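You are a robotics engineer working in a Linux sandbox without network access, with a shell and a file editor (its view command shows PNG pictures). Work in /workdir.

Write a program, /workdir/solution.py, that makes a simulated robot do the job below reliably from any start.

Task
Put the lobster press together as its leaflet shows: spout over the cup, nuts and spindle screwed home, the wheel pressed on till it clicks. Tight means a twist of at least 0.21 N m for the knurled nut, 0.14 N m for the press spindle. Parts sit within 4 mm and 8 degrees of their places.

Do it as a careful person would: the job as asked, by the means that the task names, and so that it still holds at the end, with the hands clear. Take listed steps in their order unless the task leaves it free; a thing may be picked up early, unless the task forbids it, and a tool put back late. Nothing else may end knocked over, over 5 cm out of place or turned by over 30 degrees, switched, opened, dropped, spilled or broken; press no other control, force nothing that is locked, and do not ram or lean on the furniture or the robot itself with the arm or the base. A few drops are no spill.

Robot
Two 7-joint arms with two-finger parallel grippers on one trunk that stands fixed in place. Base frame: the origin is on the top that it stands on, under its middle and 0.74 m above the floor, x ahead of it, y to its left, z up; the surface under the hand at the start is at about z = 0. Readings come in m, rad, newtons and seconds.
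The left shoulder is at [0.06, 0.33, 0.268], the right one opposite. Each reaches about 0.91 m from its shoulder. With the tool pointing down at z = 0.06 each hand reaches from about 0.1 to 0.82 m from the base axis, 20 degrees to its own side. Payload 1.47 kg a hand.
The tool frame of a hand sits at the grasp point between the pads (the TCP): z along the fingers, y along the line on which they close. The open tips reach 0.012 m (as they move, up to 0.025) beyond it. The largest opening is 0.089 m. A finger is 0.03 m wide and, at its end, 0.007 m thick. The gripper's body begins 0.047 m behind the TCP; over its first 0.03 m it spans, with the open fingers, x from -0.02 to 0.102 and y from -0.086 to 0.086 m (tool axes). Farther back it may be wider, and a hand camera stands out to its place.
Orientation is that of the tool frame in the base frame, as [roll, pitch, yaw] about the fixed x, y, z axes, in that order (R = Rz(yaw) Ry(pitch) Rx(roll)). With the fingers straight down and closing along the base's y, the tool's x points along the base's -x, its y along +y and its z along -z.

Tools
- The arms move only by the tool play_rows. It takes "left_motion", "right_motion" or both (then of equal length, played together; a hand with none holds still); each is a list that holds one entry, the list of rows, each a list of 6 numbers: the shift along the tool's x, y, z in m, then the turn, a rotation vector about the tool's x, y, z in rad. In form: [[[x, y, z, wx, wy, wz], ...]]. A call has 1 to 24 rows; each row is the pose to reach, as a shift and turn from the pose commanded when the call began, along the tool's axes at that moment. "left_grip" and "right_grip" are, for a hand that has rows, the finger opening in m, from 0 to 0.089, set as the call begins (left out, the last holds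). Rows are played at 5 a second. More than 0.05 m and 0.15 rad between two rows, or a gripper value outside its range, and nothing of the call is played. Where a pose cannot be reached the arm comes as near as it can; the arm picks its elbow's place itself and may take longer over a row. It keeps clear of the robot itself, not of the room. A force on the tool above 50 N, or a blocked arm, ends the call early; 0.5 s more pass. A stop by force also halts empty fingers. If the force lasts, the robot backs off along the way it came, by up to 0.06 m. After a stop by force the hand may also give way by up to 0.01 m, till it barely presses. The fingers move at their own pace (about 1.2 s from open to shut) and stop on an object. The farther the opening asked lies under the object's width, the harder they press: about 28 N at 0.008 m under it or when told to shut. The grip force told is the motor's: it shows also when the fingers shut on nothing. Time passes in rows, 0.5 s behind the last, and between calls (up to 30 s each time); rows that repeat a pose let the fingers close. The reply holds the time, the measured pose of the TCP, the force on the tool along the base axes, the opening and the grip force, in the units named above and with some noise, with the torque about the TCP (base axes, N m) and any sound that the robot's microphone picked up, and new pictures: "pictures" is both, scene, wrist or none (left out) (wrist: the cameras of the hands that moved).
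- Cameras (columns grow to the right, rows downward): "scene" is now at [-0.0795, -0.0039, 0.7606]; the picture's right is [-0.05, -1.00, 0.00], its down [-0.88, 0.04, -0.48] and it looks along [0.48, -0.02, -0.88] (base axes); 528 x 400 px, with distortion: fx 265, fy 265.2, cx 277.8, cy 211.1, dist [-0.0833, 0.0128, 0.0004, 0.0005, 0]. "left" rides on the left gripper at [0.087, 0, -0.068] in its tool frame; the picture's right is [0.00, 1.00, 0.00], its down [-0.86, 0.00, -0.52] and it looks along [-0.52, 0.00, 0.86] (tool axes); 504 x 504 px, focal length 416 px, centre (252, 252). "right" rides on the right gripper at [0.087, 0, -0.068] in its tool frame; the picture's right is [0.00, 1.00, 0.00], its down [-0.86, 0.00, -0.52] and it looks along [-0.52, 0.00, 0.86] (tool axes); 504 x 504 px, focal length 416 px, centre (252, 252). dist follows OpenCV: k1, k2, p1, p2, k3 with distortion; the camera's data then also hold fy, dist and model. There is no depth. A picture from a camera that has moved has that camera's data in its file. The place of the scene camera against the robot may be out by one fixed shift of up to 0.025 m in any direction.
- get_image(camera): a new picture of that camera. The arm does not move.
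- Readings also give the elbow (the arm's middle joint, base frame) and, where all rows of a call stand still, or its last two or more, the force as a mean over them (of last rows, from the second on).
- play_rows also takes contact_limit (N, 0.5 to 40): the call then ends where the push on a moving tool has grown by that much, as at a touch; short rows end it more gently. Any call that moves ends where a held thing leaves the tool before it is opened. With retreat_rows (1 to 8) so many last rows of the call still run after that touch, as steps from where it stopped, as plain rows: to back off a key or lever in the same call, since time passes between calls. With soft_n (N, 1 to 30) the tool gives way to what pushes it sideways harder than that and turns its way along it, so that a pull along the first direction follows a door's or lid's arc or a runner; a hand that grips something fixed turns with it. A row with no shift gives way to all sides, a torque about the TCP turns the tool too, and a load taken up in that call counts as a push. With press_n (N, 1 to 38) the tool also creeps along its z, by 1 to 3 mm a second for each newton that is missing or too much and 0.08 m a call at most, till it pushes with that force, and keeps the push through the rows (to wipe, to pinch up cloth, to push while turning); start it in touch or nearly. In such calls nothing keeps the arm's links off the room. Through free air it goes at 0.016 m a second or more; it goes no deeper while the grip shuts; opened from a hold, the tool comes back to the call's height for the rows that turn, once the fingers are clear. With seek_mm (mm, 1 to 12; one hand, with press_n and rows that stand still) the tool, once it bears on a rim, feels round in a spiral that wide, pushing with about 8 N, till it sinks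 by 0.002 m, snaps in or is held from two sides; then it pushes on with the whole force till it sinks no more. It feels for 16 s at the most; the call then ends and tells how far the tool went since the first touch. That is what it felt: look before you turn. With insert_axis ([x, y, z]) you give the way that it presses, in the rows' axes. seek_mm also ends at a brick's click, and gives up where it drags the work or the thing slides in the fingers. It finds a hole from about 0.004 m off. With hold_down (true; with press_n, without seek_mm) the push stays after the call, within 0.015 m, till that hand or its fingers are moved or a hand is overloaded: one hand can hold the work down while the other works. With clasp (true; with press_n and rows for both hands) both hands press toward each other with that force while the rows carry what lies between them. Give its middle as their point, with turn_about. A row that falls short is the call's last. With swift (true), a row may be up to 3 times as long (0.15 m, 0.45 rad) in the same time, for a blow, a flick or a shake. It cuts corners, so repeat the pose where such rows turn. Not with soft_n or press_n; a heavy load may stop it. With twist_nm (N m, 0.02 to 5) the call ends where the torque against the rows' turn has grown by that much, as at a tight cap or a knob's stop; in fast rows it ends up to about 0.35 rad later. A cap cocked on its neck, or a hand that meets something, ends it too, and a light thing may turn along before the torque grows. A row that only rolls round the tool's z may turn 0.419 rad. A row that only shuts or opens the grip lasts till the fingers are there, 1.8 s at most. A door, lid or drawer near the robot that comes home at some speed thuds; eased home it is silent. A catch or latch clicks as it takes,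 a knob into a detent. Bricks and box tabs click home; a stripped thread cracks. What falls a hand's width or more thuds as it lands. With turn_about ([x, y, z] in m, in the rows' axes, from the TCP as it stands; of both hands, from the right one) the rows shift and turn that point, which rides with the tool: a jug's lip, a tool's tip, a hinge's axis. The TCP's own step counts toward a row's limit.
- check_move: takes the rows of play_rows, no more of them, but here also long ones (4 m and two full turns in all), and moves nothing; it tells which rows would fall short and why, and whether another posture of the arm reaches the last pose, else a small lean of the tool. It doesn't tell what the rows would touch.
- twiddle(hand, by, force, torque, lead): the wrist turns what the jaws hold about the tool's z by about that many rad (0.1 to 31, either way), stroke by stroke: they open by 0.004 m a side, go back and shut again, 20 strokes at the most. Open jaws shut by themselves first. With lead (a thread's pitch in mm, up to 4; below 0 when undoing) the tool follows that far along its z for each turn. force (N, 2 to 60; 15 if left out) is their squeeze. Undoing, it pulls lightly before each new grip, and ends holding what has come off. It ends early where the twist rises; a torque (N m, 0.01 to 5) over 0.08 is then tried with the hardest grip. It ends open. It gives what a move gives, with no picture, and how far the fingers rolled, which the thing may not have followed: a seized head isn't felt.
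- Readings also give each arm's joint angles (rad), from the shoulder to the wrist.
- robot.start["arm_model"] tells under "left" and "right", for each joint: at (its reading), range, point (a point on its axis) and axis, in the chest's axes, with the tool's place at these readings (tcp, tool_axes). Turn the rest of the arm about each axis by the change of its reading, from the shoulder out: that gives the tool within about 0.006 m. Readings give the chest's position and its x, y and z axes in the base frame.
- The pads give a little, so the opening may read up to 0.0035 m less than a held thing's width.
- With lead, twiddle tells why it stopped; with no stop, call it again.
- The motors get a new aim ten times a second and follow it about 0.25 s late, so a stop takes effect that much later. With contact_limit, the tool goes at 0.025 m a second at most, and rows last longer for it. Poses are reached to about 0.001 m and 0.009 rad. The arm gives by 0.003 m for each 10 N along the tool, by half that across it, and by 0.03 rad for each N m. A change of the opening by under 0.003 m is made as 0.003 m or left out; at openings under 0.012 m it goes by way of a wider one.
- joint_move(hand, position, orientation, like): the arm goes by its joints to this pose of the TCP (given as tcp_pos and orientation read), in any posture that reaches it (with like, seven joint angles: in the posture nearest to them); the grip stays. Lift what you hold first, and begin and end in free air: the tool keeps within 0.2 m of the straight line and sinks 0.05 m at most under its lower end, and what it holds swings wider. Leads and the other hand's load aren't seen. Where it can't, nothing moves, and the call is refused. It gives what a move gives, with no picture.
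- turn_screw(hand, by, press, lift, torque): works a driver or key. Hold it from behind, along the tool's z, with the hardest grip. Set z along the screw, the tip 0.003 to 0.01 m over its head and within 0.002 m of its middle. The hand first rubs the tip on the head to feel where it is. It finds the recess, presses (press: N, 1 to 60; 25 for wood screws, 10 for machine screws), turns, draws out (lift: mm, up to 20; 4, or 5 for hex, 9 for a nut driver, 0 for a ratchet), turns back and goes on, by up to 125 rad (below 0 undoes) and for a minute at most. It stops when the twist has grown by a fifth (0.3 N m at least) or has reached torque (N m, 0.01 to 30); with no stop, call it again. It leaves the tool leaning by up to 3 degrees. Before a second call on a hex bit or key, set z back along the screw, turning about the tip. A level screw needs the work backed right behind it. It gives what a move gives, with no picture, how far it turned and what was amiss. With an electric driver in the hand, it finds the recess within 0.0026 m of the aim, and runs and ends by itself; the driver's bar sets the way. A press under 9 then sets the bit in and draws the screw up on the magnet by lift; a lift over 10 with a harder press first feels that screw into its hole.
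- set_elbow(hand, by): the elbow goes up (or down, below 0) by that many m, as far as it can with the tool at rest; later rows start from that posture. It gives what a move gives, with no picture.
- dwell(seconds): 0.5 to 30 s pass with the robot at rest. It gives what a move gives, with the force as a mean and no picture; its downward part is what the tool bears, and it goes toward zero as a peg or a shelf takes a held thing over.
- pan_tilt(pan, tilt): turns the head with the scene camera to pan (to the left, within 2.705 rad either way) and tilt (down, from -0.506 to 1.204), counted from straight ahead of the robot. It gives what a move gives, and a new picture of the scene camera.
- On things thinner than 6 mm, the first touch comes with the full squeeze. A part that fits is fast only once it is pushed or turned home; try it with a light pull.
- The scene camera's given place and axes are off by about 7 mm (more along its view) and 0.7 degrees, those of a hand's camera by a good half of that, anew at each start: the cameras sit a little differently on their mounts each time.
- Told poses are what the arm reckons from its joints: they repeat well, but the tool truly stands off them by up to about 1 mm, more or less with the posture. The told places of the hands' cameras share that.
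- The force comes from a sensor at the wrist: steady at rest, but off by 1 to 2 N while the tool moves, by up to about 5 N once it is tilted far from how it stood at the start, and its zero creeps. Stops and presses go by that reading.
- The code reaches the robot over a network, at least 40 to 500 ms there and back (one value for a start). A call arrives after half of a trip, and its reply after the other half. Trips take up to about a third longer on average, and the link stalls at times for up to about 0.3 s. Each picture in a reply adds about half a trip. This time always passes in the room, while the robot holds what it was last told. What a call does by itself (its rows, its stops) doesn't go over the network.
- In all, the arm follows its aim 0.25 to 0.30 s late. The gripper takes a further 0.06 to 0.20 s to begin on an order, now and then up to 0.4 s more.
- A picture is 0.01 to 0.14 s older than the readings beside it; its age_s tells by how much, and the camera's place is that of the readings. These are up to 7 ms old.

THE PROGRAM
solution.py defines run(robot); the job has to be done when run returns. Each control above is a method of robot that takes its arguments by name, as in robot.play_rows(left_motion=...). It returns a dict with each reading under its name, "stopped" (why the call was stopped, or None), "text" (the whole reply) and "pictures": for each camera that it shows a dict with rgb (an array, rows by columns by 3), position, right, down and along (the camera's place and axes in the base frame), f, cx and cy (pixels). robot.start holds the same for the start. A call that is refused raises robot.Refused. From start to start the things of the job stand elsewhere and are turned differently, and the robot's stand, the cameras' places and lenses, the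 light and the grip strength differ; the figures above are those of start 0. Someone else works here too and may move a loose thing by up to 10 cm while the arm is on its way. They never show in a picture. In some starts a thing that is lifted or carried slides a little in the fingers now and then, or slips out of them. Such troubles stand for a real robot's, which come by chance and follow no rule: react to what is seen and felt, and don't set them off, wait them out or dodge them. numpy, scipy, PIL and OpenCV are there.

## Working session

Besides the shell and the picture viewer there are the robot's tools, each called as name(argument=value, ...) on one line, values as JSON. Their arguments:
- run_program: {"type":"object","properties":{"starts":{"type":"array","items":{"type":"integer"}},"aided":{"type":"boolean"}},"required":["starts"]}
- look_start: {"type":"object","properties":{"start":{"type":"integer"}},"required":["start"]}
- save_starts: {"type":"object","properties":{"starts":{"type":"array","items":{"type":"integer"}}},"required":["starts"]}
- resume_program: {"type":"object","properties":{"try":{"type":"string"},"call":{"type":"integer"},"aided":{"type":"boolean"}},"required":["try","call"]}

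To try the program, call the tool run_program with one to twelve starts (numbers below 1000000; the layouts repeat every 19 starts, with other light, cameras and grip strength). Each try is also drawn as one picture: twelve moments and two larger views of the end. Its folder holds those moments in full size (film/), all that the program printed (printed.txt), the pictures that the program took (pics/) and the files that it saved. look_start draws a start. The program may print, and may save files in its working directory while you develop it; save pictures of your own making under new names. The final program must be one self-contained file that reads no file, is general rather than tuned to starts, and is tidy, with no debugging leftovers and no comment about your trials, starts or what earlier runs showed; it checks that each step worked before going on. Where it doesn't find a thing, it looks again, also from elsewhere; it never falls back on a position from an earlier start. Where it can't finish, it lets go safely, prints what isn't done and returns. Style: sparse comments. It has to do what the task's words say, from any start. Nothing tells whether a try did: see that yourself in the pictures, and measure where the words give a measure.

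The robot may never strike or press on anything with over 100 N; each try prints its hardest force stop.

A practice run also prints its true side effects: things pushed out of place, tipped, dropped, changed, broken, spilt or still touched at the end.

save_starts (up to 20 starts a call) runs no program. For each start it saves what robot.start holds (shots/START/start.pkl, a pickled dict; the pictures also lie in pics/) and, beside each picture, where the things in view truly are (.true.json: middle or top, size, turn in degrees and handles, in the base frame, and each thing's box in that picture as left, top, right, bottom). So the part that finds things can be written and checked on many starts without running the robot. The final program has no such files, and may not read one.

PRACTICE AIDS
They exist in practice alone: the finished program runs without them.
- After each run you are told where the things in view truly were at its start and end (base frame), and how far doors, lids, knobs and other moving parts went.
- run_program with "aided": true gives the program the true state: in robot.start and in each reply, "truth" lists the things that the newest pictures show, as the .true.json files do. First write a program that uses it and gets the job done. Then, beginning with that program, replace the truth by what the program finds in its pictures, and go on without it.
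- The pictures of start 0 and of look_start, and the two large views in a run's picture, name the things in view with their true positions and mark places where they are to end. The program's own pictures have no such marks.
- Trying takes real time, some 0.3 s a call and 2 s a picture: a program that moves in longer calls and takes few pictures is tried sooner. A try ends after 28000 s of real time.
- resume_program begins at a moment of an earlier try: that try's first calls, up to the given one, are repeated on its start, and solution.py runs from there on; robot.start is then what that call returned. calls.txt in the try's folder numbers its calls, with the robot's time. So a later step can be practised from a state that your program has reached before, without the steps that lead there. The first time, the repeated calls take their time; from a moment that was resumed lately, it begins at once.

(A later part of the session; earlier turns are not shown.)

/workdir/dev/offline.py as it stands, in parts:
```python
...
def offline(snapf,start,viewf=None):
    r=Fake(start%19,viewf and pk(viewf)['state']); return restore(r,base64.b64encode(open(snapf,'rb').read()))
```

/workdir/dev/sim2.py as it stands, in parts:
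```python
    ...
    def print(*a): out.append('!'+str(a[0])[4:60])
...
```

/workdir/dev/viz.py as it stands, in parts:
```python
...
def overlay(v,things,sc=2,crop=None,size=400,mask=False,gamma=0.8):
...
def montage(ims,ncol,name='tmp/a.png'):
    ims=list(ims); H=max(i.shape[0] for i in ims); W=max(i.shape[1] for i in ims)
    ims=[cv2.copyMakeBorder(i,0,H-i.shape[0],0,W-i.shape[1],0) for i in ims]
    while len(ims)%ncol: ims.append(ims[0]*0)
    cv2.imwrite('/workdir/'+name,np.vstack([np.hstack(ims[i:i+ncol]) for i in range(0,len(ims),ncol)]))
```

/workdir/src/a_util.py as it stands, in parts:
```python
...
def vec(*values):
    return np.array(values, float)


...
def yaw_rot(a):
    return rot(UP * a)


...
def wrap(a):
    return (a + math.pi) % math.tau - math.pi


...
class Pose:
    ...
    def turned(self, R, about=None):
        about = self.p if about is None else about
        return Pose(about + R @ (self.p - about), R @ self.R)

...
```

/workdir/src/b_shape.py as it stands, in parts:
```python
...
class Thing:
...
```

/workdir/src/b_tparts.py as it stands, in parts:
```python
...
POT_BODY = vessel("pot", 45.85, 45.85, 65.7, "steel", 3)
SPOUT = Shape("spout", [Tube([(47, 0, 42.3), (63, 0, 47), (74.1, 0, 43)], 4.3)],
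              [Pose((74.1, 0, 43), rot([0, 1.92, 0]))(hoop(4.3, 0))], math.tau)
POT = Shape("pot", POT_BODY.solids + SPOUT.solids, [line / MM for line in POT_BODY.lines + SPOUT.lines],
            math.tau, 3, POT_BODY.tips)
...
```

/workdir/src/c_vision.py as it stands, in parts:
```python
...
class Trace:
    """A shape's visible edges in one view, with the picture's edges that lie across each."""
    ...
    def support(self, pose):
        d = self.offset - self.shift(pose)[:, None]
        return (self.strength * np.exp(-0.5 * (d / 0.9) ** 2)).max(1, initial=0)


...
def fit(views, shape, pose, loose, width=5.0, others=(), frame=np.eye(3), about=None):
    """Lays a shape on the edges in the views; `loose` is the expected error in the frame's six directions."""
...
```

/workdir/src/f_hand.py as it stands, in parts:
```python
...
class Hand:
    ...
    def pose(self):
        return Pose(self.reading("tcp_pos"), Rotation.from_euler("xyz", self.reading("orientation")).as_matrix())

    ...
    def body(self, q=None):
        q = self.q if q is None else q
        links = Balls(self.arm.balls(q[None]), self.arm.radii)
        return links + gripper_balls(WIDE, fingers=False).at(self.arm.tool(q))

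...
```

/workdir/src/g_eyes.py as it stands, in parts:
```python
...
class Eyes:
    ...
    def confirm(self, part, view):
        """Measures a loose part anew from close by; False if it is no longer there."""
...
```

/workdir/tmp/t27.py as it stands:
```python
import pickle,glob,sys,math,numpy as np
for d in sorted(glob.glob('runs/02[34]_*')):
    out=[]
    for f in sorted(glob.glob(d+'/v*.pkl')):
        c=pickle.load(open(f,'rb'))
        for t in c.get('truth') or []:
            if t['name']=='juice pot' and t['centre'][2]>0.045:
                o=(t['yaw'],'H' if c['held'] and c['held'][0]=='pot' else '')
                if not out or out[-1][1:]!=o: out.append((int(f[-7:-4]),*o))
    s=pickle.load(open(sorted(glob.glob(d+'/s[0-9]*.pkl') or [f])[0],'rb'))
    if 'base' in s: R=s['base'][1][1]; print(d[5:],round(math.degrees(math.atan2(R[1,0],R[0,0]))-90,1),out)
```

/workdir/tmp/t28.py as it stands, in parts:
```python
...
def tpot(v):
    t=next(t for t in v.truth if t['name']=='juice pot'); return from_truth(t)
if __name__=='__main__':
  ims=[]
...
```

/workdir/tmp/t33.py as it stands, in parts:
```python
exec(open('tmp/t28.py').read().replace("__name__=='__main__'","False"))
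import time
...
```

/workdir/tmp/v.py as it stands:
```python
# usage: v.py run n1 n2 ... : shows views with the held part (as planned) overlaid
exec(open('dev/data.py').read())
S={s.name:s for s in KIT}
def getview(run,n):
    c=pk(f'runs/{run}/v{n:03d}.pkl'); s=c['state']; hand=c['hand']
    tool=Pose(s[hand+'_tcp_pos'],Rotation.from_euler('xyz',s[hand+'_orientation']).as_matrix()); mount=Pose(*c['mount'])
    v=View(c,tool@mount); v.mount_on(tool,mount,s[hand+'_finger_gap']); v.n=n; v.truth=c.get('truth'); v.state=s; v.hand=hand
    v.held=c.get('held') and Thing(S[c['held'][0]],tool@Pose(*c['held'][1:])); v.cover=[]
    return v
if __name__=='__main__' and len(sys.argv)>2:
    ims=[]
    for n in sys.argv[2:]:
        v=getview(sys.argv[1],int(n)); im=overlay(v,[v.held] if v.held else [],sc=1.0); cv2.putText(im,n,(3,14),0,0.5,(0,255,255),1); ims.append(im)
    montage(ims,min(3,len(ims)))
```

run_program(starts=[7,18,11,38,39,42,43,51,53,54,45,56], aided=true)

```text
start 7: the program ran to its end; ended at 1453 s after 555 calls; force stops 0; side effects: none; picture: runs/027_start7/film.png
truly, at the start (base frame, m): juice pot middle [0.352, 0.157, 0.033], turned -173.0 degrees; strainer basket middle [0.529, 0.218, 0.041], turned -80.0 degrees; press ram middle [0.357, 0.338, 0.049], turned 87.0 degrees; sauce cup middle [0.237, 0.173, 0.016], turned -66.0 degrees; column foot middle [0.191, -0.049, 0.009], turned 27.0 degrees; fluted column middle [0.446, -0.232, 0.058], turned -90.0 degrees; column foot middle [0.251, 0.075, 0.009], turned -151.0 degrees; fluted column middle [0.446, -0.292, 0.058], turned -90.0 degrees; press bridge middle [0.297, -0.452, 0.015], turned 78.0 degrees; knurled nut middle [0.159, -0.11, 0.013], turned 159.0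 degrees; knurled nut middle [0.244, -0.112, 0.013], turned 49.0 degrees; press spindle middle [0.39, -0.512, 0.029], turned 105.0 degrees; hand wheel middle [0.507, -0.393, 0.015], turned 98.0 degrees; lobster press leaflet middle [0.597, -0.072, 0.133], turned -88.0 degrees; parts board middle [0.366, -0.313, 0.019], turned -90.0 degrees
truly, at the end (base frame, m): juice pot middle [0.371, -0.046, 0.053], turned -90.0 degrees; strainer basket middle [0.386, -0.046, 0.065], turned -81.0 degrees; press ram middle [0.386, -0.047, 0.077], turned 87.0 degrees; sauce cup middle [0.304, -0.046, 0.036], turned -26.0 degrees; column foot middle [0.386, 0.034, 0.029], turned 147.0 degrees; fluted column middle [0.386, 0.035, 0.088], turned -116.0 degrees; column foot middle [0.386, -0.127, 0.029], turned -102.0 degrees; fluted column middle [0.387, -0.126, 0.088], turned -77.0 degrees; press bridge middle [0.387, -0.045, 0.147], turned 90.0 degrees; knurled nut middle [0.386, 0.034, 0.168], turned 131.0 degrees; knurled nut middle [0.386, -0.126, 0.168], turned 23.0 degrees; hand wheel middle [0.387, -0.045, 0.185], turned 90.0 degrees; parts board middle [0.366, -0.313, 0.019], turned -90.0 degrees
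The basket: is no longer where it was. # 150
The column: slipped out of the fingers. # 342
The press is put together. # 555

start 18: the program ran to its end; ended at 1226 s after 438 calls; force stops 0; side effects: none; picture: runs/027_start18/film.png
truly, at the start (base frame, m): juice pot middle [0.42, 0.052, 0.033], turned -17.0 degrees; strainer basket middle [0.282, 0.165, 0.041], turned -16.0 degrees; press ram middle [0.08, 0.111, 0.049], turned -116.0 degrees; sauce cup middle [0.266, 0.068, 0.016], turned -96.0 degrees; column foot middle [0.611, -0.369, 0.009], turned 89.0 degrees; fluted column middle [0.452, -0.304, 0.058], turned -87.0 degrees; column foot middle [0.217, -0.126, 0.009], turned -107.0 degrees; fluted column middle [0.454, -0.364, 0.058], turned -87.0 degrees; press bridge middle [0.212, -0.454, 0.014], turned 34.0 degrees; knurled nut middle [0.3, -0.23, 0.013], turned 172.0 degrees; knurled nut middle [0.413, -0.404, 0.021], turned 72.0 degrees; press spindle middle [0.457, -0.114, 0.029], turned 172.0 degrees; hand wheel middle [0.471, -0.529, 0.015], turned 138.0 degrees; lobster press leaflet middle [0.618, -0.058, 0.133], turned -90.0 degrees; parts board middle [0.375, -0.388, 0.019], turned -87.0 degrees
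truly, at the end (base frame, m): juice pot middle [0.372, -0.095, 0.053], turned -94.0 degrees; strainer basket middle [0.386, -0.097, 0.065], turned -13.0 degrees; press ram middle [0.385, -0.097, 0.077], turned -118.0 degrees; sauce cup middle [0.304, -0.095, 0.036], turned -156.0 degrees; column foot middle [0.386, -0.176, 0.029], turned 76.0 degrees; fluted column middle [0.386, -0.016, 0.088], turned -85.0 degrees; column foot middle [0.387, -0.016, 0.029], turned -168.0 degrees; fluted column middle [0.386, -0.177, 0.088], turned -87.0 degrees; press bridge middle [0.386, -0.097, 0.147], turned 90.0 degrees; knurled nut middle [0.386, -0.176, 0.168], turned 149.0 degrees; knurled nut middle [0.386, -0.016, 0.168], turned 52.0 degrees; press spindle middle [0.386, -0.097, 0.157], turned 125.0 degrees; hand wheel middle [0.386, -0.097, 0.185], turned 150.0 degrees; parts board middle [0.375, -0.388, 0.019], turned -87.0 degrees
The ram: slipped out of the fingers. # 112
The press is put together. # 438

start 11: the program ran to its end; ended at 1202 s after 429 calls; force stops 0; side effects: none; picture: runs/027_start11/film.png
truly, at the start (base frame, m): juice pot middle [0.302, 0.256, 0.033], turned 84.0 degrees; strainer basket middle [0.445, 0.374, 0.041], turned 180.0 degrees; press ram middle [0.183, 0.45, 0.049], turned 61.0 degrees; sauce cup middle [0.47, 0.114, 0.016], turned -129.0 degrees; column foot middle [0.209, 0.138, 0.009], turned -166.0 degrees; fluted column middle [0.446, -0.078, 0.058], turned -90.0 degrees; column foot middle [0.389, -0.346, 0.009], turned 56.0 degrees; fluted column middle [0.446, -0.138, 0.058], turned -90.0 degrees; press bridge middle [0.146, -0.048, 0.009], turned 64.0 degrees; knurled nut middle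 [0.187, -0.248, 0.013], turned 124.0 degrees; knurled nut middle [0.243, -0.336, 0.013], turned -133.0 degrees; press spindle middle [0.351, -0.013, 0.029], turned 82.0 degrees; hand wheel middle [0.418, -0.213, 0.022], turned -90.0 degrees; lobster press leaflet middle [0.628, 0.132, 0.133], turned -89.0 degrees; parts board middle [0.366, -0.158, 0.019], turned -90.0 degrees
truly, at the end (base frame, m): juice pot middle [0.371, 0.103, 0.053], turned -91.0 degrees; strainer basket middle [0.386, 0.104, 0.065], turned 180.0 degrees; press ram middle [0.385, 0.104, 0.077], turned 81.0 degrees; sauce cup middle [0.304, 0.103, 0.036], turned -129.0 degrees; column foot middle [0.386, 0.184, 0.029], turned 54.0 degrees; fluted column middle [0.386, 0.184, 0.088], turned -81.0 degrees; column foot middle [0.386, 0.025, 0.029], turned -54.0 degrees; fluted column middle [0.387, 0.024, 0.088], turned -90.0 degrees; press bridge middle [0.386, 0.103, 0.147], turned 90.0 degrees; knurled nut middle [0.386, 0.024, 0.168], turned 64.0 degrees; knurled nut middle [0.386, 0.184, 0.168], turned -170.0 degrees; press spindle middle [0.386, 0.103, 0.157], turned 4.0 degrees; hand wheel middle [0.386, 0.103, 0.185], turned -91.0 degrees; parts board middle [0.366, -0.158, 0.019], turned -90.0 degrees
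The press is put together. # 429

start 38: the program ran to its end; ended at 1272 s after 407 calls; force stops 0; side effects: none; picture: runs/027_start38/film.png
truly, at the start (base frame, m): juice pot middle [0.39, 0.245, 0.033], turned -28.0 degrees; strainer basket middle [0.463, 0.413, 0.041], turned -158.0 degrees; press ram middle [0.278, 0.39, 0.049], turned -132.0 degrees; sauce cup middle [0.149, 0.093, 0.016], turned 6.0 degrees; column foot middle [0.392, -0.283, 0.017], turned -138.0 degrees; fluted column middle [0.415, -0.142, 0.058], turned -91.0 degrees; column foot middle [0.219, 0.099, 0.009], turned 83.0 degrees; fluted column middle [0.413, -0.202, 0.058], turned -91.0 degrees; press bridge middle [0.173, -0.17, 0.009], turned -85.0 degrees; knurled nut middle [0.253, -0.055, 0.013], turned 127.0 degrees; knurled nut middle [0.55, -0.223, 0.013], turned 85.0 degrees; press spindle middle [0.468, -0.053, 0.029], turned -169.0 degrees; hand wheel middle [0.268, -0.368, 0.015], turned -25.0 degrees; parts board middle [0.333, -0.22, 0.019], turned -91.0 degrees; lobster press leaflet middle [0.619, 0.095, 0.133], turned -87.0 degrees
truly, at the end (base frame, m): juice pot middle [0.372, 0.054, 0.053], turned -89.0 degrees; strainer basket middle [0.387, 0.054, 0.065], turned -159.0 degrees; press ram middle [0.387, 0.055, 0.077], turned -132.0 degrees; sauce cup middle [0.303, 0.055, 0.036], turned 46.0 degrees; column foot middle [0.387, -0.026, 0.029], turned -167.0 degrees; fluted column middle [0.386, 0.134, 0.088], turned -72.0 degrees; column foot middle [0.386, 0.134, 0.029], turned -67.0 degrees; fluted column middle [0.386, -0.026, 0.088], turned -91.0 degrees; press bridge middle [0.387, 0.054, 0.147], turned -90.0 degrees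; knurled nut middle [0.386, -0.026, 0.168], turned 103.0 degrees; knurled nut middle [0.386, 0.134, 0.168], turned 64.0 degrees; press spindle middle [0.387, 0.054, 0.157], turned 163.0 degrees; hand wheel middle [0.387, 0.054, 0.185], turned -30.0 degrees
The press is put together. # 407

start 39: the program ran to its end; ended at 1159 s after 403 calls; force stops 0; side effects: none; picture: runs/027_start39/film.png
truly, at the start (base frame, m): juice pot middle [0.37, 0.354, 0.033], turned 92.0 degrees; strainer basket middle [0.344, 0.499, 0.041], turned 14.0 degrees; press ram middle [0.22, 0.169, 0.049], turned -122.0 degrees; sauce cup middle [0.144, 0.012, 0.016], turned 171.0 degrees; column foot middle [0.225, 0.074, 0.009], turned -71.0 degrees; fluted column middle [0.446, -0.078, 0.058], turned -90.0 degrees; column foot middle [0.213, -0.089, 0.009], turned 171.0 degrees; fluted column middle [0.446, -0.138, 0.058], turned -90.0 degrees; press bridge middle [0.19, -0.242, 0.009], turned -93.0 degrees; knurled nut middle [0.357, -0.193, 0.021], turned -101.0 degrees; knurled nut middle [0.328, -0.036, 0.018], turned 100.0 degrees; press spindle middle [0.529, -0.265, 0.013], turned -147.0 degrees; hand wheel middle [0.367, -0.348, 0.014], turned -155.0 degrees; lobster press leaflet middle [0.62, 0.104, 0.133], turned -90.0 degrees; parts board middle [0.366, -0.158, 0.019], turned -90.0 degrees
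truly, at the end (base frame, m): juice pot middle [0.371, 0.104, 0.053], turned -90.0 degrees; strainer basket middle [0.387, 0.104, 0.065], turned 33.0 degrees; press ram middle [0.386, 0.104, 0.077], turned -121.0 degrees; sauce cup middle [0.305, 0.104, 0.036], turned -159.0 degrees; column foot middle [0.386, 0.184, 0.029], turned 159.0 degrees; fluted column middle [0.386, 0.024, 0.088], turned -91.0 degrees; column foot middle [0.386, 0.024, 0.029], turned -50.0 degrees; fluted column middle [0.386, 0.184, 0.088], turned -90.0 degrees; press bridge middle [0.386, 0.104, 0.147], turned -90.0 degrees; knurled nut middle [0.386, 0.184, 0.168], turned -124.0 degrees; knurled nut middle [0.386, 0.024, 0.168], turned 73.0 degrees; press spindle middle [0.386, 0.104, 0.157], turned -98.0 degrees; hand wheel middle [0.386, 0.104, 0.185], turned -150.0 degrees; parts board middle [0.366, -0.158, 0.019], turned -90.0 degrees
The press is put together. # 403

start 42: the program ran to its end; ended at 1255 s after 421 calls; force stops 0; side effects: none; picture: runs/027_start42/film.png
truly, at the start (base frame, m): juice pot middle [0.351, 0.14, 0.033], turned 13.0 degrees; strainer basket middle [0.499, 0.331, 0.041], turned 79.0 degrees; press ram middle [0.19, -0.07, 0.049], turned -10.0 degrees; sauce cup middle [0.118, 0.195, 0.016], turned 47.0 degrees; column foot middle [0.203, -0.187, 0.009], turned 35.0 degrees; fluted column middle [0.446, -0.228, 0.058], turned -90.0 degrees; column foot middle [0.14, -0.208, 0.009], turned -113.0 degrees; fluted column middle [0.446, -0.288, 0.058], turned -90.0 degrees; press bridge middle [0.28, -0.308, 0.017], turned -90.0 degrees; knurled nut middle [0.393, -0.178, 0.013], turned -76.0 degrees; knurled nut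 middle [0.289, -0.457, 0.013], turned 94.0 degrees; press spindle middle [0.388, -0.228, 0.038], turned -90.0 degrees; hand wheel middle [0.418, -0.363, 0.022], turned -90.0 degrees; lobster press leaflet middle [0.596, -0.016, 0.133], turned -89.0 degrees; parts board middle [0.366, -0.308, 0.019], turned -90.0 degrees
truly, at the end (base frame, m): juice pot middle [0.372, -0.046, 0.053], turned -90.0 degrees; strainer basket middle [0.387, -0.046, 0.065], turned 78.0 degrees; press ram middle [0.387, -0.047, 0.077], turned -9.0 degrees; sauce cup middle [0.305, -0.046, 0.036], turned 108.0 degrees; column foot middle [0.387, 0.034, 0.029], turned 35.0 degrees; fluted column middle [0.386, 0.034, 0.088], turned -95.0 degrees; column foot middle [0.387, -0.126, 0.029], turned 48.0 degrees; fluted column middle [0.386, -0.126, 0.088], turned -91.0 degrees; press bridge middle [0.386, -0.045, 0.147], turned -90.0 degrees; knurled nut middle [0.386, -0.126, 0.168], turned -102.0 degrees; knurled nut middle [0.386, 0.034, 0.168], turned 74.0 degrees; press spindle middle [0.386, -0.045, 0.157], turned -167.0 degrees; hand wheel middle [0.386, -0.045, 0.185], turned -90.0 degrees; parts board middle [0.366, -0.308, 0.019], turned -90.0 degrees
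The press is put together. # 421

start 43: the program ran to its end; ended at 1428 s after 510 calls; force stops 0; side effects: none; picture: runs/027_start43/film.png
truly, at the start (base frame, m): juice pot middle [0.429, -0.01, 0.033], turned -72.0 degrees; strainer basket middle [0.348, 0.153, 0.041], turned 45.0 degrees; press ram middle [0.231, -0.111, 0.049], turned -124.0 degrees; sauce cup middle [0.175, -0.019, 0.016], turned 162.0 degrees; column foot middle [0.454, -0.343, 0.013], turned 122.0 degrees; fluted column middle [0.461, -0.393, 0.058], turned -93.0 degrees; column foot middle [0.26, -0.656, 0.009], turned -148.0 degrees; fluted column middle [0.458, -0.453, 0.058], turned -93.0 degrees; press bridge middle [0.166, -0.518, 0.009], turned -92.0 degrees; knurled nut middle [0.213, -0.322, 0.013], turned 156.0 degrees; knurled nut middle [0.299, -0.503, 0.021], turned -53.0 degrees; press spindle middle [0.224, -0.202, 0.029], turned 144.0 degrees; hand wheel middle [0.49, -0.577, 0.02], turned -115.0 degrees; lobster press leaflet middle [0.621, -0.156, 0.133], turned -90.0 degrees
truly, at the end (base frame, m): juice pot middle [0.371, -0.196, 0.053], turned -91.0 degrees; strainer basket middle [0.386, -0.197, 0.065], turned 74.0 degrees; press ram middle [0.386, -0.196, 0.077], turned -130.0 degrees; sauce cup middle [0.304, -0.196, 0.036], turned 121.0 degrees; column foot middle [0.386, -0.275, 0.029], turned -46.0 degrees; fluted column middle [0.386, -0.116, 0.088], turned -93.0 degrees; column foot middle [0.386, -0.115, 0.029], turned -150.0 degrees; fluted column middle [0.386, -0.275, 0.088], turned -94.0 degrees; press bridge middle [0.387, -0.196, 0.147], turned -90.0 degrees; knurled nut middle [0.386, -0.276, 0.168], turned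 178.0 degrees; knurled nut middle [0.386, -0.116, 0.168], turned -75.0 degrees; press spindle middle [0.387, -0.196, 0.157], turned 78.0 degrees; hand wheel middle [0.387, -0.196, 0.185], turned -90.0 degrees; parts board middle [0.377, -0.469, 0.019], turned -93.0 degrees; spinach layer middle [0.314, 0.54, 0.013], turned -90.0 degrees
The ram: slipped out of the fingers. # 111
The foot: the foot had to be set down elsewhere first. # 187
The foot: is no longer where it was. # 194
The wheel: slipped out of the fingers. # 429
The wheel: can't be grasped where it seems to be. # 437
The wheel: can't be grasped where it seems to be. # 443
The wheel: can't be grasped where it seems to be. # 449
The wheel: can't be grasped where it seems to be. # 455
The wheel: can't be grasped where it seems to be. # 461
The wheel: can't be grasped where it seems to be. # 467
The press is put together. # 510

start 51: the program ran to its end; ended at 1302 s after 442 calls; force stops 0; side effects: none; picture: runs/027_start51/film.png
truly, at the start (base frame, m): juice pot middle [0.452, 0.332, 0.033], turned 3.0 degrees; strainer basket middle [0.179, 0.466, 0.041], turned 109.0 degrees; press ram middle [0.179, 0.101, 0.049], turned 26.0 degrees; sauce cup middle [0.352, 0.331, 0.016], turned 131.0 degrees; column foot middle [0.641, -0.192, 0.009], turned -103.0 degrees; fluted column middle [0.446, -0.078, 0.058], turned -90.0 degrees; column foot middle [0.164, 0.009, 0.009], turned -22.0 degrees; fluted column middle [0.446, -0.138, 0.058], turned -90.0 degrees; press bridge middle [0.33, -0.328, 0.009], turned -14.0 degrees; knurled nut middle [0.354, -0.02, 0.013], turned 19.0 degrees; knurled nut middle [0.156, -0.101, 0.013], turned -73.0 degrees; press spindle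 middle [0.456, 0.126, 0.029], turned -15.0 degrees; hand wheel middle [0.418, -0.213, 0.022], turned -90.0 degrees; parts board middle [0.366, -0.158, 0.019], turned -90.0 degrees; lobster press leaflet middle [0.62, 0.101, 0.133], turned -91.0 degrees
truly, at the end (base frame, m): juice pot middle [0.371, 0.104, 0.053], turned -90.0 degrees; strainer basket middle [0.386, 0.104, 0.065], turned 108.0 degrees; press ram middle [0.385, 0.105, 0.077], turned 27.0 degrees; sauce cup middle [0.304, 0.104, 0.036], turned 80.0 degrees; column foot middle [0.386, 0.025, 0.029], turned -103.0 degrees; fluted column middle [0.386, 0.184, 0.088], turned -91.0 degrees; column foot middle [0.385, 0.184, 0.029], turned 98.0 degrees; fluted column middle [0.386, 0.024, 0.088], turned -89.0 degrees; press bridge middle [0.386, 0.104, 0.147], turned -90.0 degrees; knurled nut middle [0.386, 0.024, 0.168], turned 1.0 degrees; knurled nut middle [0.386, 0.184, 0.168], turned -103.0 degrees; press spindle middle [0.386, 0.104, 0.157], turned 37.0 degrees; hand wheel middle [0.386, 0.104, 0.185], turned -91.0 degrees; parts board middle [0.366, -0.158, 0.019], turned -90.0 degrees
The cup: is no longer where it was. # 47
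The column: slipped out of the fingers. # 234
The press is put together. # 442

start 53: the program ran to its end; ended at 1170 s after 414 calls; force stops 0; side effects: none; picture: runs/027_start53/film.png
truly, at the start (base frame, m): juice pot middle [0.416, 0.292, 0.033], turned -87.0 degrees; strainer basket middle [0.474, 0.476, 0.041], turned -45.0 degrees; press ram middle [0.177, 0.261, 0.049], turned 169.0 degrees; sauce cup middle [0.239, 0.034, 0.016], turned -20.0 degrees; column foot middle [0.304, -0.059, 0.017], turned -95.0 degrees; fluted column middle [0.446, -0.078, 0.058], turned -90.0 degrees; column foot middle [0.359, -0.333, 0.009], turned 167.0 degrees; fluted column middle [0.446, -0.138, 0.058], turned -90.0 degrees; press bridge middle [0.253, -0.203, 0.017], turned -72.0 degrees; knurled nut middle [0.484, -0.021, 0.013], turned -131.0 degrees; knurled nut middle [0.37, -0.19, 0.021], turned -137.0 degrees; press spindle middle [0.121, -0.018, 0.029], turned -171.0 degrees; hand wheel middle [0.475, -0.245, 0.022], turned -174.0 degrees; parts board middle [0.366, -0.158, 0.019], turned -90.0 degrees; lobster press leaflet middle [0.627, 0.13, 0.133], turned -89.0 degrees
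truly, at the end (base frame, m): juice pot middle [0.372, 0.103, 0.053], turned -90.0 degrees; strainer basket middle [0.386, 0.104, 0.065], turned -45.0 degrees; press ram middle [0.386, 0.104, 0.077], turned -158.0 degrees; sauce cup middle [0.303, 0.104, 0.036], turned -18.0 degrees; column foot middle [0.386, 0.185, 0.029], turned -135.0 degrees; fluted column middle [0.386, 0.185, 0.088], turned -86.0 degrees; column foot middle [0.386, 0.023, 0.029], turned 76.0 degrees; fluted column middle [0.386, 0.024, 0.088], turned -90.0 degrees; press bridge middle [0.387, 0.103, 0.147], turned -90.0 degrees; knurled nut middle [0.386, 0.184, 0.168], turned -153.0 degrees; knurled nut middle [0.386, 0.024, 0.168], turned -159.0 degrees; press spindle middle [0.387, 0.103, 0.157], turned 121.0 degrees; hand wheel middle [0.387, 0.103, 0.185], turned -150.0 degrees; parts board middle [0.366, -0.158, 0.019], turned -90.0 degrees
The press is put together. # 414

start 54: the program ran to its end; ended at 1383 s after 467 calls; force stops 0; side effects: none; picture: runs/027_start54/film.png
truly, at the start (base frame, m): juice pot middle [0.365, 0.155, 0.033], turned -70.0 degrees; strainer basket middle [0.292, 0.348, 0.041], turned -56.0 degrees; press ram middle [0.226, 0.108, 0.049], turned -165.0 degrees; sauce cup middle [0.076, 0.111, 0.016], turned -125.0 degrees; column foot middle [0.416, -0.032, 0.009], turned -5.0 degrees; fluted column middle [0.419, -0.278, 0.058], turned -89.0 degrees; column foot middle [0.445, -0.38, 0.017], turned -96.0 degrees; fluted column middle [0.42, -0.338, 0.058], turned -89.0 degrees; press bridge middle [0.179, -0.42, 0.014], turned 6.0 degrees; knurled nut middle [0.329, -0.181, 0.013], turned 24.0 degrees; knurled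 nut middle [0.267, -0.197, 0.013], turned -111.0 degrees; press spindle middle [0.497, -0.279, 0.029], turned 100.0 degrees; hand wheel middle [0.082, -0.176, 0.014], turned 83.0 degrees; lobster press leaflet middle [0.573, -0.031, 0.133], turned -90.0 degrees; parts board middle [0.34, -0.359, 0.019], turned -89.0 degrees
truly, at the end (base frame, m): juice pot middle [0.321, -0.046, 0.053], turned -90.0 degrees; strainer basket middle [0.335, -0.047, 0.065], turned -56.0 degrees; press ram middle [0.336, -0.047, 0.077], turned -164.0 degrees; sauce cup middle [0.253, -0.045, 0.036], turned -136.0 degrees; column foot middle [0.336, -0.127, 0.029], turned -25.0 degrees; fluted column middle [0.335, 0.034, 0.088], turned -89.0 degrees; column foot middle [0.336, 0.035, 0.029], turned 34.0 degrees; fluted column middle [0.336, -0.126, 0.088], turned -89.0 degrees; press bridge middle [0.336, -0.046, 0.147], turned 90.0 degrees; knurled nut middle [0.336, -0.126, 0.168], turned 1.0 degrees; knurled nut middle [0.336, 0.034, 0.168], turned -125.0 degrees; press spindle middle [0.336, -0.046, 0.157], turned 114.0 degrees; hand wheel middle [0.336, -0.046, 0.185], turned 87.0 degrees; parts board middle [0.34, -0.359, 0.019], turned -89.0 degrees
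The pot: doesn't sit right. # 94
The pot: lies otherwise than it seemed. # 98
The foot: the foot had to be set down elsewhere first. # 210
The press is put together. # 467

start 45: the program ran to its end; ended at 1299 s after 421 calls; force stops 0; side effects: none; picture: runs/027_start45/film.png
truly, at the start (base frame, m): juice pot middle [0.352, 0.158, 0.033], turned -173.0 degrees; strainer basket middle [0.529, 0.218, 0.041], turned -80.0 degrees; press ram middle [0.357, 0.338, 0.049], turned 87.0 degrees; sauce cup middle [0.236, 0.173, 0.016], turned -66.0 degrees; column foot middle [0.191, -0.049, 0.009], turned 27.0 degrees; fluted column middle [0.446, -0.232, 0.058], turned -90.0 degrees; column foot middle [0.251, 0.075, 0.009], turned -151.0 degrees; fluted column middle [0.446, -0.292, 0.058], turned -90.0 degrees; press bridge middle [0.297, -0.452, 0.015], turned 78.0 degrees; knurled nut middle [0.159, -0.11, 0.013], turned 159.0 degrees; knurled nut middle [0.244, -0.112, 0.013], turned 49.0 degrees; press spindle middle [0.39, -0.512, 0.029], turned 105.0 degrees; hand wheel middle [0.507, -0.393, 0.015], turned 98.0 degrees; lobster press leaflet middle [0.597, -0.071, 0.133], turned -88.0 degrees; parts board middle [0.366, -0.312, 0.019], turned -90.0 degrees
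truly, at the end (base frame, m): juice pot middle [0.371, -0.046, 0.053], turned -91.0 degrees; strainer basket middle [0.387, -0.046, 0.065], turned -80.0 degrees; press ram middle [0.386, -0.047, 0.077], turned 75.0 degrees; sauce cup middle [0.303, -0.046, 0.036], turned -75.0 degrees; column foot middle [0.386, 0.033, 0.029], turned 26.0 degrees; fluted column middle [0.386, 0.035, 0.088], turned -118.0 degrees; column foot middle [0.386, -0.126, 0.029], turned -101.0 degrees; fluted column middle [0.387, -0.126, 0.088], turned -71.0 degrees; press bridge middle [0.387, -0.045, 0.147], turned 90.0 degrees; knurled nut middle [0.386, 0.034, 0.168], turned 138.0 degrees; knurled nut middle [0.386, -0.126, 0.168], turned 25.0 degrees; press spindle middle [0.387, -0.045, 0.157], turned 67.0 degrees; hand wheel middle [0.387, -0.045, 0.185], turned 90.0 degrees; parts board middle [0.366, -0.312, 0.019], turned -90.0 degrees
The ram: is no longer where it was. # 107
The press is put together. # 421

start 56: the program ran to its end; ended at 1332 s after 432 calls; force stops 0; side effects: none; picture: runs/027_start56/film.png
truly, at the start (base frame, m): juice pot middle [0.42, 0.052, 0.033], turned -17.0 degrees; strainer basket middle [0.282, 0.165, 0.041], turned -16.0 degrees; press ram middle [0.08, 0.111, 0.049], turned -116.0 degrees; sauce cup middle [0.266, 0.068, 0.016], turned -96.0 degrees; column foot middle [0.611, -0.369, 0.009], turned 89.0 degrees; fluted column middle [0.452, -0.304, 0.058], turned -87.0 degrees; column foot middle [0.217, -0.126, 0.009], turned -107.0 degrees; fluted column middle [0.454, -0.364, 0.058], turned -87.0 degrees; press bridge middle [0.212, -0.454, 0.014], turned 34.0 degrees; knurled nut middle [0.3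, -0.23, 0.013], turned 172.0 degrees; knurled nut middle [0.413, -0.404, 0.021], turned 72.0 degrees; press spindle middle [0.457, -0.114, 0.029], turned 172.0 degrees; hand wheel middle [0.471, -0.529, 0.015], turned 138.0 degrees; parts board middle [0.375, -0.388, 0.019], turned -87.0 degrees; lobster press leaflet middle [0.618, -0.058, 0.133], turned -90.0 degrees
truly, at the end (base frame, m): juice pot middle [0.372, -0.097, 0.053], turned -91.0 degrees; strainer basket middle [0.387, -0.096, 0.065], turned -16.0 degrees; press ram middle [0.387, -0.097, 0.077], turned -116.0 degrees; sauce cup middle [0.303, -0.096, 0.036], turned -157.0 degrees; column foot middle [0.386, -0.176, 0.029], turned 138.0 degrees; fluted column middle [0.387, -0.016, 0.088], turned -86.0 degrees; column foot middle [0.386, -0.017, 0.029], turned -168.0 degrees; fluted column middle [0.386, -0.176, 0.088], turned -87.0 degrees; press bridge middle [0.386, -0.096, 0.147], turned 90.0 degrees; knurled nut middle [0.386, -0.176, 0.168], turned 151.0 degrees; knurled nut middle [0.386, -0.016, 0.168], turned 53.0 degrees; press spindle middle [0.386, -0.096, 0.157], turned 126.0 degrees; hand wheel middle [0.386, -0.096, 0.185], turned 152.0 degrees; parts board middle [0.375, -0.388, 0.019], turned -87.0 degrees
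The foot: slipped out of the fingers. # 161
The bridge: slipped out of the fingers. # 249
The press is put together. # 432
```

```bash
cd /workdir; grep -n -A14 "== pot" runs/027_start54/log.txt | cut -c1-230 | head -60; echo; grep -n -A12 "== pot" runs/027_start18/log.txt | cut -c1-230; sed -i 's/02\[34\]/027/' tmp/t27.py; python tmp/t27.py; for d in runs/027_*; do echo $d $(grep -A12 "== pot" $d/log.txt | grep -m1 inspect); done
```

```text
19:== pot left cost 0.373 lean 0.0 True # 69
20-   confirm [-0.2185, -0.1106, 0.053] 0.639 [0.6391] 0.001 1.0 17
21-   confirm [0.1601, -0.1457, 0.4569] 0.636 [0.6293, 0.6393] 0.001 0.881 18
22-    gripped # 80 t 184.2 [0.1, 0.0, -0.2] [-0.0, -2.0, 8.0] F [-0.1, -0.3, 0.2] gap 5.6 []
23-   inhand [0.6092, -0.5497, 0.5146] [5.5, 1.6, -0.9] 0.604 19.375 19
24-   inhand [0.7138, -0.6677, 0.5431] [10.5, 1.5, -1.1] 0.654 25.331 19
25-   TRUE-before [-0.1699, 0.6507, 0.2285] TRUE-est [-0.8, 1.2, -0.3] tilt true 0 est 0.1
26-    entered # 88 t 198.8 [0.6, 0.1, 0.1] [2.0, 1.0, -3.0] F [-0.1, -0.1, -2.2] gap 5.6 ['stopped in row 7']
27-   inspect [0.6, 0.5, -1.5] 1.602 0.621 0.905 20
28-!! The pot: doesn't sit right. # 94
29:== pot left cost 0.219 lean 0.0 False # 94
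30-   confirm [-13.6, -13.9, 1.6] 0.676 [0.6756] 0.001 0.964 21
31-!! The pot: lies otherwise than it seemed. # 98
32:== pot left cost 0.163 lean 0.0 True # 98
33-   confirm [-0.01, -0.0908, -0.1104] 0.661 [0.6683, 0.6491] 0.001 0.955 22
34-   confirm [-0.0767, -0.0415, 0.1175] 0.631 [0.6717, 0.6344, 0.5611] 0.0 0.871 23
35-    gripped # 106 t 244.2 [0.3, -0.4, 0.6] [-3.0, 5.0, -2.0] F [-0.4, -0.2, 0.1] gap 5.6 []
36-  swing 109 None [-0.0502, -0.0019, 0.0511, 0.0012, -0.0057, -0.0012, 0.0106]
37-   inhand [0.6918, -0.8516, 0.491] [2.4, 2.0, -0.9] 0.642 24.568 24
38-   inhand [0.8027, -0.9488, 0.4063] [4.0, 2.2, -1.1] 0.674 28.012 24
39-   TRUE-before [-0.0822, 0.2108, -0.3957] TRUE-est [-0.8, 1.1, -0.9] tilt true 0 est 0.2
40-    entered # 114 t 256.2 [0.0, -0.1, -0.1] [2.0, 1.0, 0.0] F [-0.2, -0.3, -1.9] gap 5.6 ['stopped in row 7']
41-  swing 117 None [0.0926, 0.0033, -0.0897, -0.0019, -0.0048, -0.0012, 0.001]
42-   inspect [1.1, -0.6, -0.9] 0.015 0.612 0.922 25
43-== basket left cost 1.423 lean 0.0 True # 120
44-   confirm [-0.3588, 0.0672, 0.5361] 0.827 [0.8269] 0.002 1.0 26
45-   confirm [-0.0626, -0.1001, 0.2928] 0.805 [0.8132, 0.7912] 0.001 1.0 27
46-    gripped # 128 t 281.8 [0.6, -0.6, 0.3] [-1.0, -1.0, -7.0] F [0.0, -0.5, 0.3] gap 81.0 []

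17:== pot left cost 0.456 lean 0.0 True # 55
18-  swing 57 None [-0.2561, 0.0023, 0.257, 0.0001, -0.002, 0.0005, 0.001]
19-   confirm [-0.4775, -0.1481, -0.5231] 0.697 [0.697] 0.001 0.982 14
20-   confirm [0.2215, -0.168, 0.5238] 0.69 [0.6811, 0.6967] 0.001 0.827 15
21-    gripped # 65 t 139.8 [-0.4, -0.2, -1.0] [-1.0, -1.0, -2.0] F [0.0, -0.3, 0.1] gap 5.6 []
22-   inhand [-0.2, -0.3, 3.7] [4.7, 3.7, 0.3] 0.646 22.232 16
23-   inhand [-0.3, -0.3, 4.0] [8.9, 4.9, 0.5] 0.689 26.978 16
24-   TRUE-before [0.3, 1.7, 4.0] TRUE-est [0.5, 2.0, 0.3] tilt true 0 est 0.3
25-    entered # 74 t 154.4 [0.5, -0.4, 0.0] [1.0, 1.0, -2.0] F [-0.4, -0.5, -2.1] gap 5.6 ['stopped in row 7']
26-   inspect [0.5902, -0.8926, -0.0454] 0.061 0.702 0.915 17
27-== basket left cost 1.007 lean 0.0 True # 81
28-   confirm [0.0341, -0.6236, 0.0636] 0.815 [0.8145] 0.001 1.0 18
29-   confirm [0.0113, 0.1156, -0.0428] 0.819 [0.804, 0.8282] 0.002 1.0 19
027_start11 -89.9 [(18, -90.0, 'H'), (19, -91.0, '')]
027_start18 -90.0 [(16, -94.0, 'H'), (17, -94.0, '')]
027_start38 -90.0 [(16, -89.0, 'H'), (17, -89.0, '')]
027_start39 -90.0 [(16, -90.0, 'H'), (17, -90.0, '')]
027_start42 -90.0 [(18, -90.0, 'H'), (19, -90.0, '')]
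027_start43 -90.0 [(17, -91.0, 'H'), (18, -91.0, '')]
027_start45 -90.0 [(16, -91.0, 'H'), (17, -91.0, '')]
027_start51 -90.0 [(21, -91.0, 'H'), (22, -90.0, '')]
027_start53 -89.9 [(16, -91.0, 'H'), (17, -90.0, '')]
027_start54 -90.0 [(19, -89.0, 'H'), (20, -89.0, ''), (24, -90.0, 'H'), (25, -90.0, '')]
027_start56 -90.0 [(15, -91.0, 'H'), (16, -91.0, '')]
027_start7 -90.0 [(29, -91.0, 'H'), (30, -90.0, '')]
runs/027_start11 inspect [-0.5, -0.9, -1.3] 0.006 0.674 0.897 19
runs/027_start18 inspect [0.5902, -0.8926, -0.0454] 0.061 0.702 0.915 17
runs/027_start38 inspect [1.0, -0.1, -0.7] 0.028 0.683 0.909 17
runs/027_start39 inspect [0.0692, -0.5763, -0.8277] 0.008 0.714 0.916 17
runs/027_start42 inspect [0.6418, -0.4581, -0.5172] 0.018 0.658 0.935 19
runs/027_start43 inspect [0.3156, 0.1601, -0.3186] 0.046 0.671 0.916 18
runs/027_start45 inspect [-0.3518, -0.1991, -0.6607] 0.004 0.673 0.928 17
runs/027_start51 inspect [0.3815, -0.1795, -0.882] 0.011 0.685 0.934 22
runs/027_start53 inspect [1.1, -0.8, -0.5] 0.003 0.691 0.937 17
runs/027_start54 inspect [0.6, 0.5, -1.5] 1.602 0.621 0.905 20
runs/027_start56 inspect [-0.3, -0.6, -1.0] 0.011 0.744 0.877 16
runs/027_start7 inspect [-0.0, -1.0, -0.6] 0.015 0.716 0.9 30
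```

```bash
cd /workdir && sed -n '/== wheel/,$p' runs/027_start43/log.txt | cut -c1-260
```

```text
== wheel right cost 0.29 lean 0.0 True # 419
   confirm [-0.7, -0.8, -1.1] 0.82 [0.8197] 0.23 1.0 73
   confirm [0.071, -0.1225, 0.1943] 0.809 [0.813, 0.8005] 0.229 0.973 74
    gripped # 428 t 1295.3 [0.0, -0.5, 0.6] [3.0, 1.0, 3.0] F [0.3, -0.3, -0.2] gap 23.7 []
  call 429 play_rows t 1296.9 stopped in row 6 (right hand): the held thing left the tool; the commanded pose is now the measured one None
!! The wheel: slipped out of the fingers. # 429
  swing 435 None [-0.0971, -0.0043, 0.099, 0.0062, -0.003, -0.0067, 0.0015]
  search views 75 76 cpu 4.576 t 1309.7 [('wheel', [488.1, -579.1, 9.7], 2.91, 0.749)] missing []
!! The wheel: can't be grasped where it seems to be. # 437
  search views 77 78 cpu 3.283 t 1320.1 [('wheel', [488.3, -579.2, 10.3], 2.922, 0.758)] missing []
!! The wheel: can't be grasped where it seems to be. # 443
  search views 79 80 cpu 3.257 t 1329.8 [('wheel', [487.9, -579.4, 10.1], 2.911, 0.767)] missing []
!! The wheel: can't be grasped where it seems to be. # 449
  swing 450 None [-0.0697, 0.0008, 0.077, -0.0001, -0.012, 0.0006, 0.009]
  search views 81 82 cpu 3.061 t 1339.7 [('wheel', [488.1, -579.4, 9.8], 2.917, 0.763)] missing []
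!! The wheel: can't be grasped where it seems to be. # 455
  search views 83 84 cpu 3.185 t 1349.3 [('wheel', [488.3, -579.4, 10.2], 2.913, 0.722)] missing []
!! The wheel: can't be grasped where it seems to be. # 461
  search views 85 86 cpu 3.158 t 1359.1 [('wheel', [488.0, -579.6, 9.4], 2.913, 0.763)] missing []
!! The wheel: can't be grasped where it seems to be. # 467
  swing 468 None [0.0416, 0.0003, -0.054, 0.0034, 0.021, -0.0034, -0.0169]
  search views 87 88 cpu 2.929 t 1368.7 [('wheel', [490.1, -579.2, 18.5], 0.232, 0.766)] missing []
== wheel right cost 0.332 lean 0.0 True # 473
   confirm [0.1723, 0.3209, 0.3518] 0.831 [0.8308] 0.229 1.0 89
   confirm [-0.0748, -0.1747, -0.0262] 0.804 [0.8113, 0.7915] 0.228 0.968 90
    gripped # 482 t 1384.6 [-0.1, -0.8, 0.1] [-2.0, -4.0, 3.0] F [-0.1, -0.5, -0.1] gap 23.9 []
   inhand [-0.2349, -0.0411, 0.1439] [-1.9, 0.7, -1.2] 0.723 74.455 91
   inhand [-0.2334, -0.0611, 0.1322] [-3.9, 1.7, -2.8] 0.727 75.46 91
   TRUE-before [0.5, -0.4, -1.2] TRUE-est [0.8, -0.4, -1.3] tilt true 0 est 0.3
    entered # 491 t 1399.0 [0.0, 0.2, 4.1] [-1.0, -1.0, -2.0] F [-0.3, -0.6, -1.2] gap 23.9 []
    slid # 492 t 1400.9 [0.5, 0.1, 0.3] [-1.0, -1.0, -2.0] F [-0.5, -0.7, 0.1] gap 23.9 ['stopped in row 5']
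   inspect [0.4585, 0.1337, -0.015] 0.002 0.737 1.0 92
  call 503 play_rows t 1417.5 None snap
    press 20 # 503 t 1417.5 [-0.0, 0.2, -0.5] [-6.0, -1.0, 1.0] F [-10.9, -4.2, 20.5] gap 0.0 ['heard: snap']
   inspect [-1.5, 0.3, 0.4] 0.024 0.692 0.592 93
   inspect [-0.7464, -0.036, -0.0858] 0.003 0.809 0.871 94
!! The press is put together. # 510
```

```bash
cd /workdir && cat > tmp/t34.py <<'E'
exec(open('tmp/t28.py').read().replace("__name__=='__main__'","False"))
def log(*a): pass
ims=[]
for run,n in (('027_start18',14),('027_start18',15),('027_start18',17),('027_start54',20),('027_start54',25),('027_start43',18)):
    v=getview(run,n); T=tpot(v); body=fit([v],POT_BODY,T.pose,vec(.002,.002,.001,.005,.005,.001),4)
    A=np.arange(-180,180,0.5); turned=[body.pose@Pose(R=yaw_rot(a)) for a in np.radians(A)]
    tr=[Trace(v,SPOUT,p,2,[body]) for p in turned]; s=np.array([t.weight@(t.support(p)-0.3) for t,p in zip(tr,turned)])
    pk_=[i for i in np.argsort(-s) if s[i]>=s[max(0,i-4):i+5].max()][:5]
    print(run,n,round(math.degrees(T.pose.yaw),1),[(A[i],round(s[i],1)) for i in pk_],(body.pose.p-T.pose.p).round(4))
    ims.append(overlay(v,[Thing(SPOUT,turned[pk_[0]])],crop=body,size=400))
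montage(ims,3)
E
timeout 570 python tmp/t34.py
```

```text
027_start18 14 -107.0 [(np.float64(0.0), np.float64(7.9)), (np.float64(-8.0), np.float64(2.7)), (np.float64(-147.5), np.float64(0.9)), (np.float64(-143.5), np.float64(0.0)), (np.float64(-140.0), np.float64(0.0))] [-0.0003  0.0002 -0.0009]
027_start18 15 -107.0 [(np.float64(-131.5), np.float64(0.9)), (np.float64(-1.0), np.float64(0.7)), (np.float64(3.0), np.float64(0.7)), (np.float64(-94.5), np.float64(0.6)), (np.float64(-125.5), np.float64(0.6))] [ 0.0001  0.0001 -0.    ]
027_start18 17 176.0 [(np.float64(0.5), np.float64(7.9)), (np.float64(-3.0), np.float64(4.9)), (np.float64(-6.0), np.float64(3.0)), (np.float64(153.0), np.float64(2.9)), (np.float64(-153.5), np.float64(0.6))] [ 0.0003 -0.     -0.0005]
027_start54 20 -179.0 [(np.float64(-92.5), np.float64(5.5)), (np.float64(-3.5), np.float64(4.2)), (np.float64(-7.5), np.float64(3.4)), (np.float64(0.5), np.float64(3.3)), (np.float64(6.5), np.float64(3.1))] [-0.0002  0.0002 -0.0019]
027_start54 25 -180.0 [(np.float64(1.0), np.float64(5.6)), (np.float64(4.0), np.float64(3.9)), (np.float64(-3.5), np.float64(2.9)), (np.float64(-91.0), np.float64(2.6)), (np.float64(7.0), np.float64(2.0))] [ 0.0007 -0.0004 -0.0016]
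027_start43 18 179.0 [(np.float64(-1.5), np.float64(6.9)), (np.float64(2.5), np.float64(3.5)), (np.float64(-96.5), np.float64(2.8)), (np.float64(-5.5), np.float64(1.4)), (np.float64(8.5), np.float64(1.1))] [-0.0006  0.0002  0.0002]
```

View /workdir/tmp/a.png

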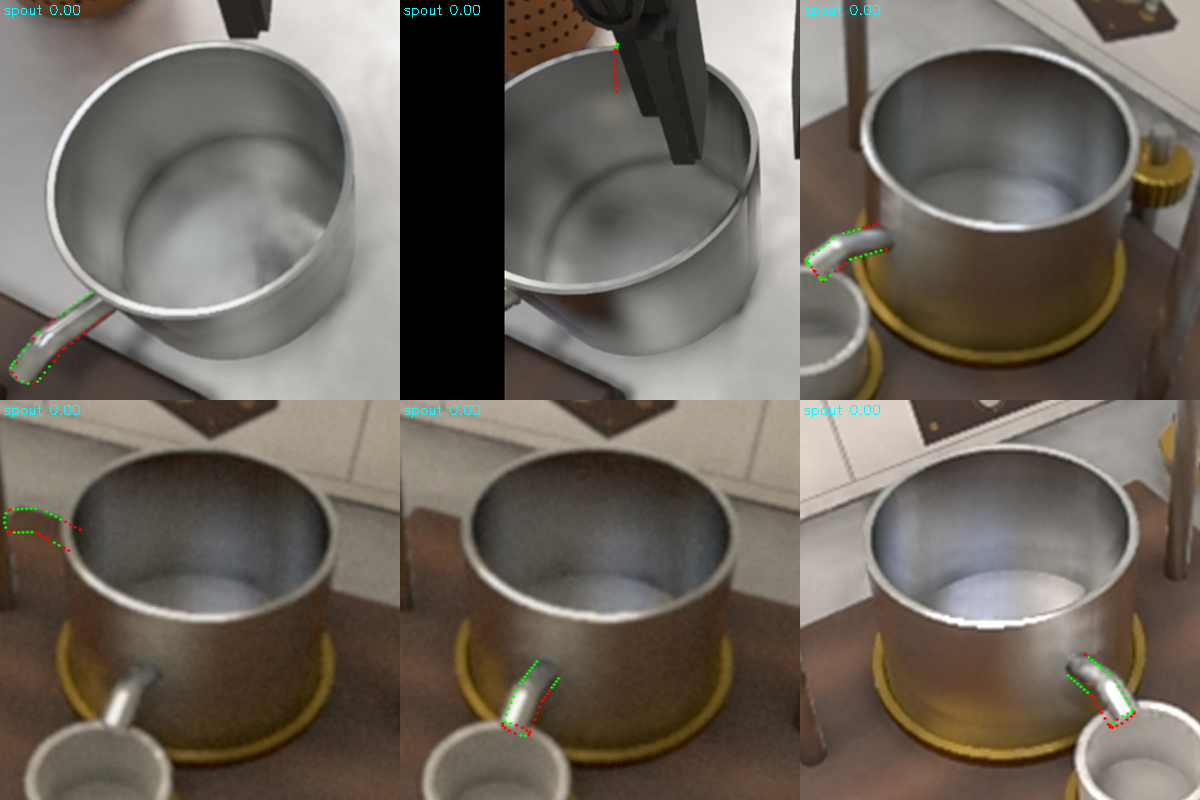

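```bash
cd /workdir && cat > tmp/t35.py <<'E'
exec(open('tmp/t28.py').read().replace("__name__=='__main__'","False"))
def log(*a): pass
run='027_start18'
job,more=offline(f'runs/{run}/s055.pkl',18)
part=next(t for t in job.world.loose if t.shape is POT)
T=tpot(getview(run,14)); print(math.degrees(wrap(part.pose.yaw-T.pose.yaw)))
for n in (14,15):
    v=getview(run,n); ok=job.eyes.confirm(part,v); print(ok,math.degrees(wrap(part.pose.yaw-T.pose.yaw)),[t['yaw'] for t in v.truth if t['name']=='juice pot'])
v=getview(run,16); T=tpot(v); print(math.degrees(v.held.pose.yaw),math.degrees(T.pose.yaw))
E
timeout 570 python tmp/t35.py; grep -n "^6[3-9]\|^7[0-4]" runs/027_start18/calls.txt | cut -c1-200
```

```text
0.8777803542401773
True -0.11979255730972684 [-17.0]
True -0.07157566004274214 [-17.0]
179.93351880737313 176.00000000000003
63:63 136.6 s play_rows
64:64 138.4 s play_rows
65:65 139.8 s play_rows
66:66 141.6 s play_rows
67:67 144.5 s play_rows
68:68 146.5 s joint_move
69:69 147.4 s joint_move
70:70 150.0 s play_rows
71:71 150.1 s get_image
72:72 151.2 s play_rows
73:73 152.2 s play_rows
74:74 154.4 s play_rows
```

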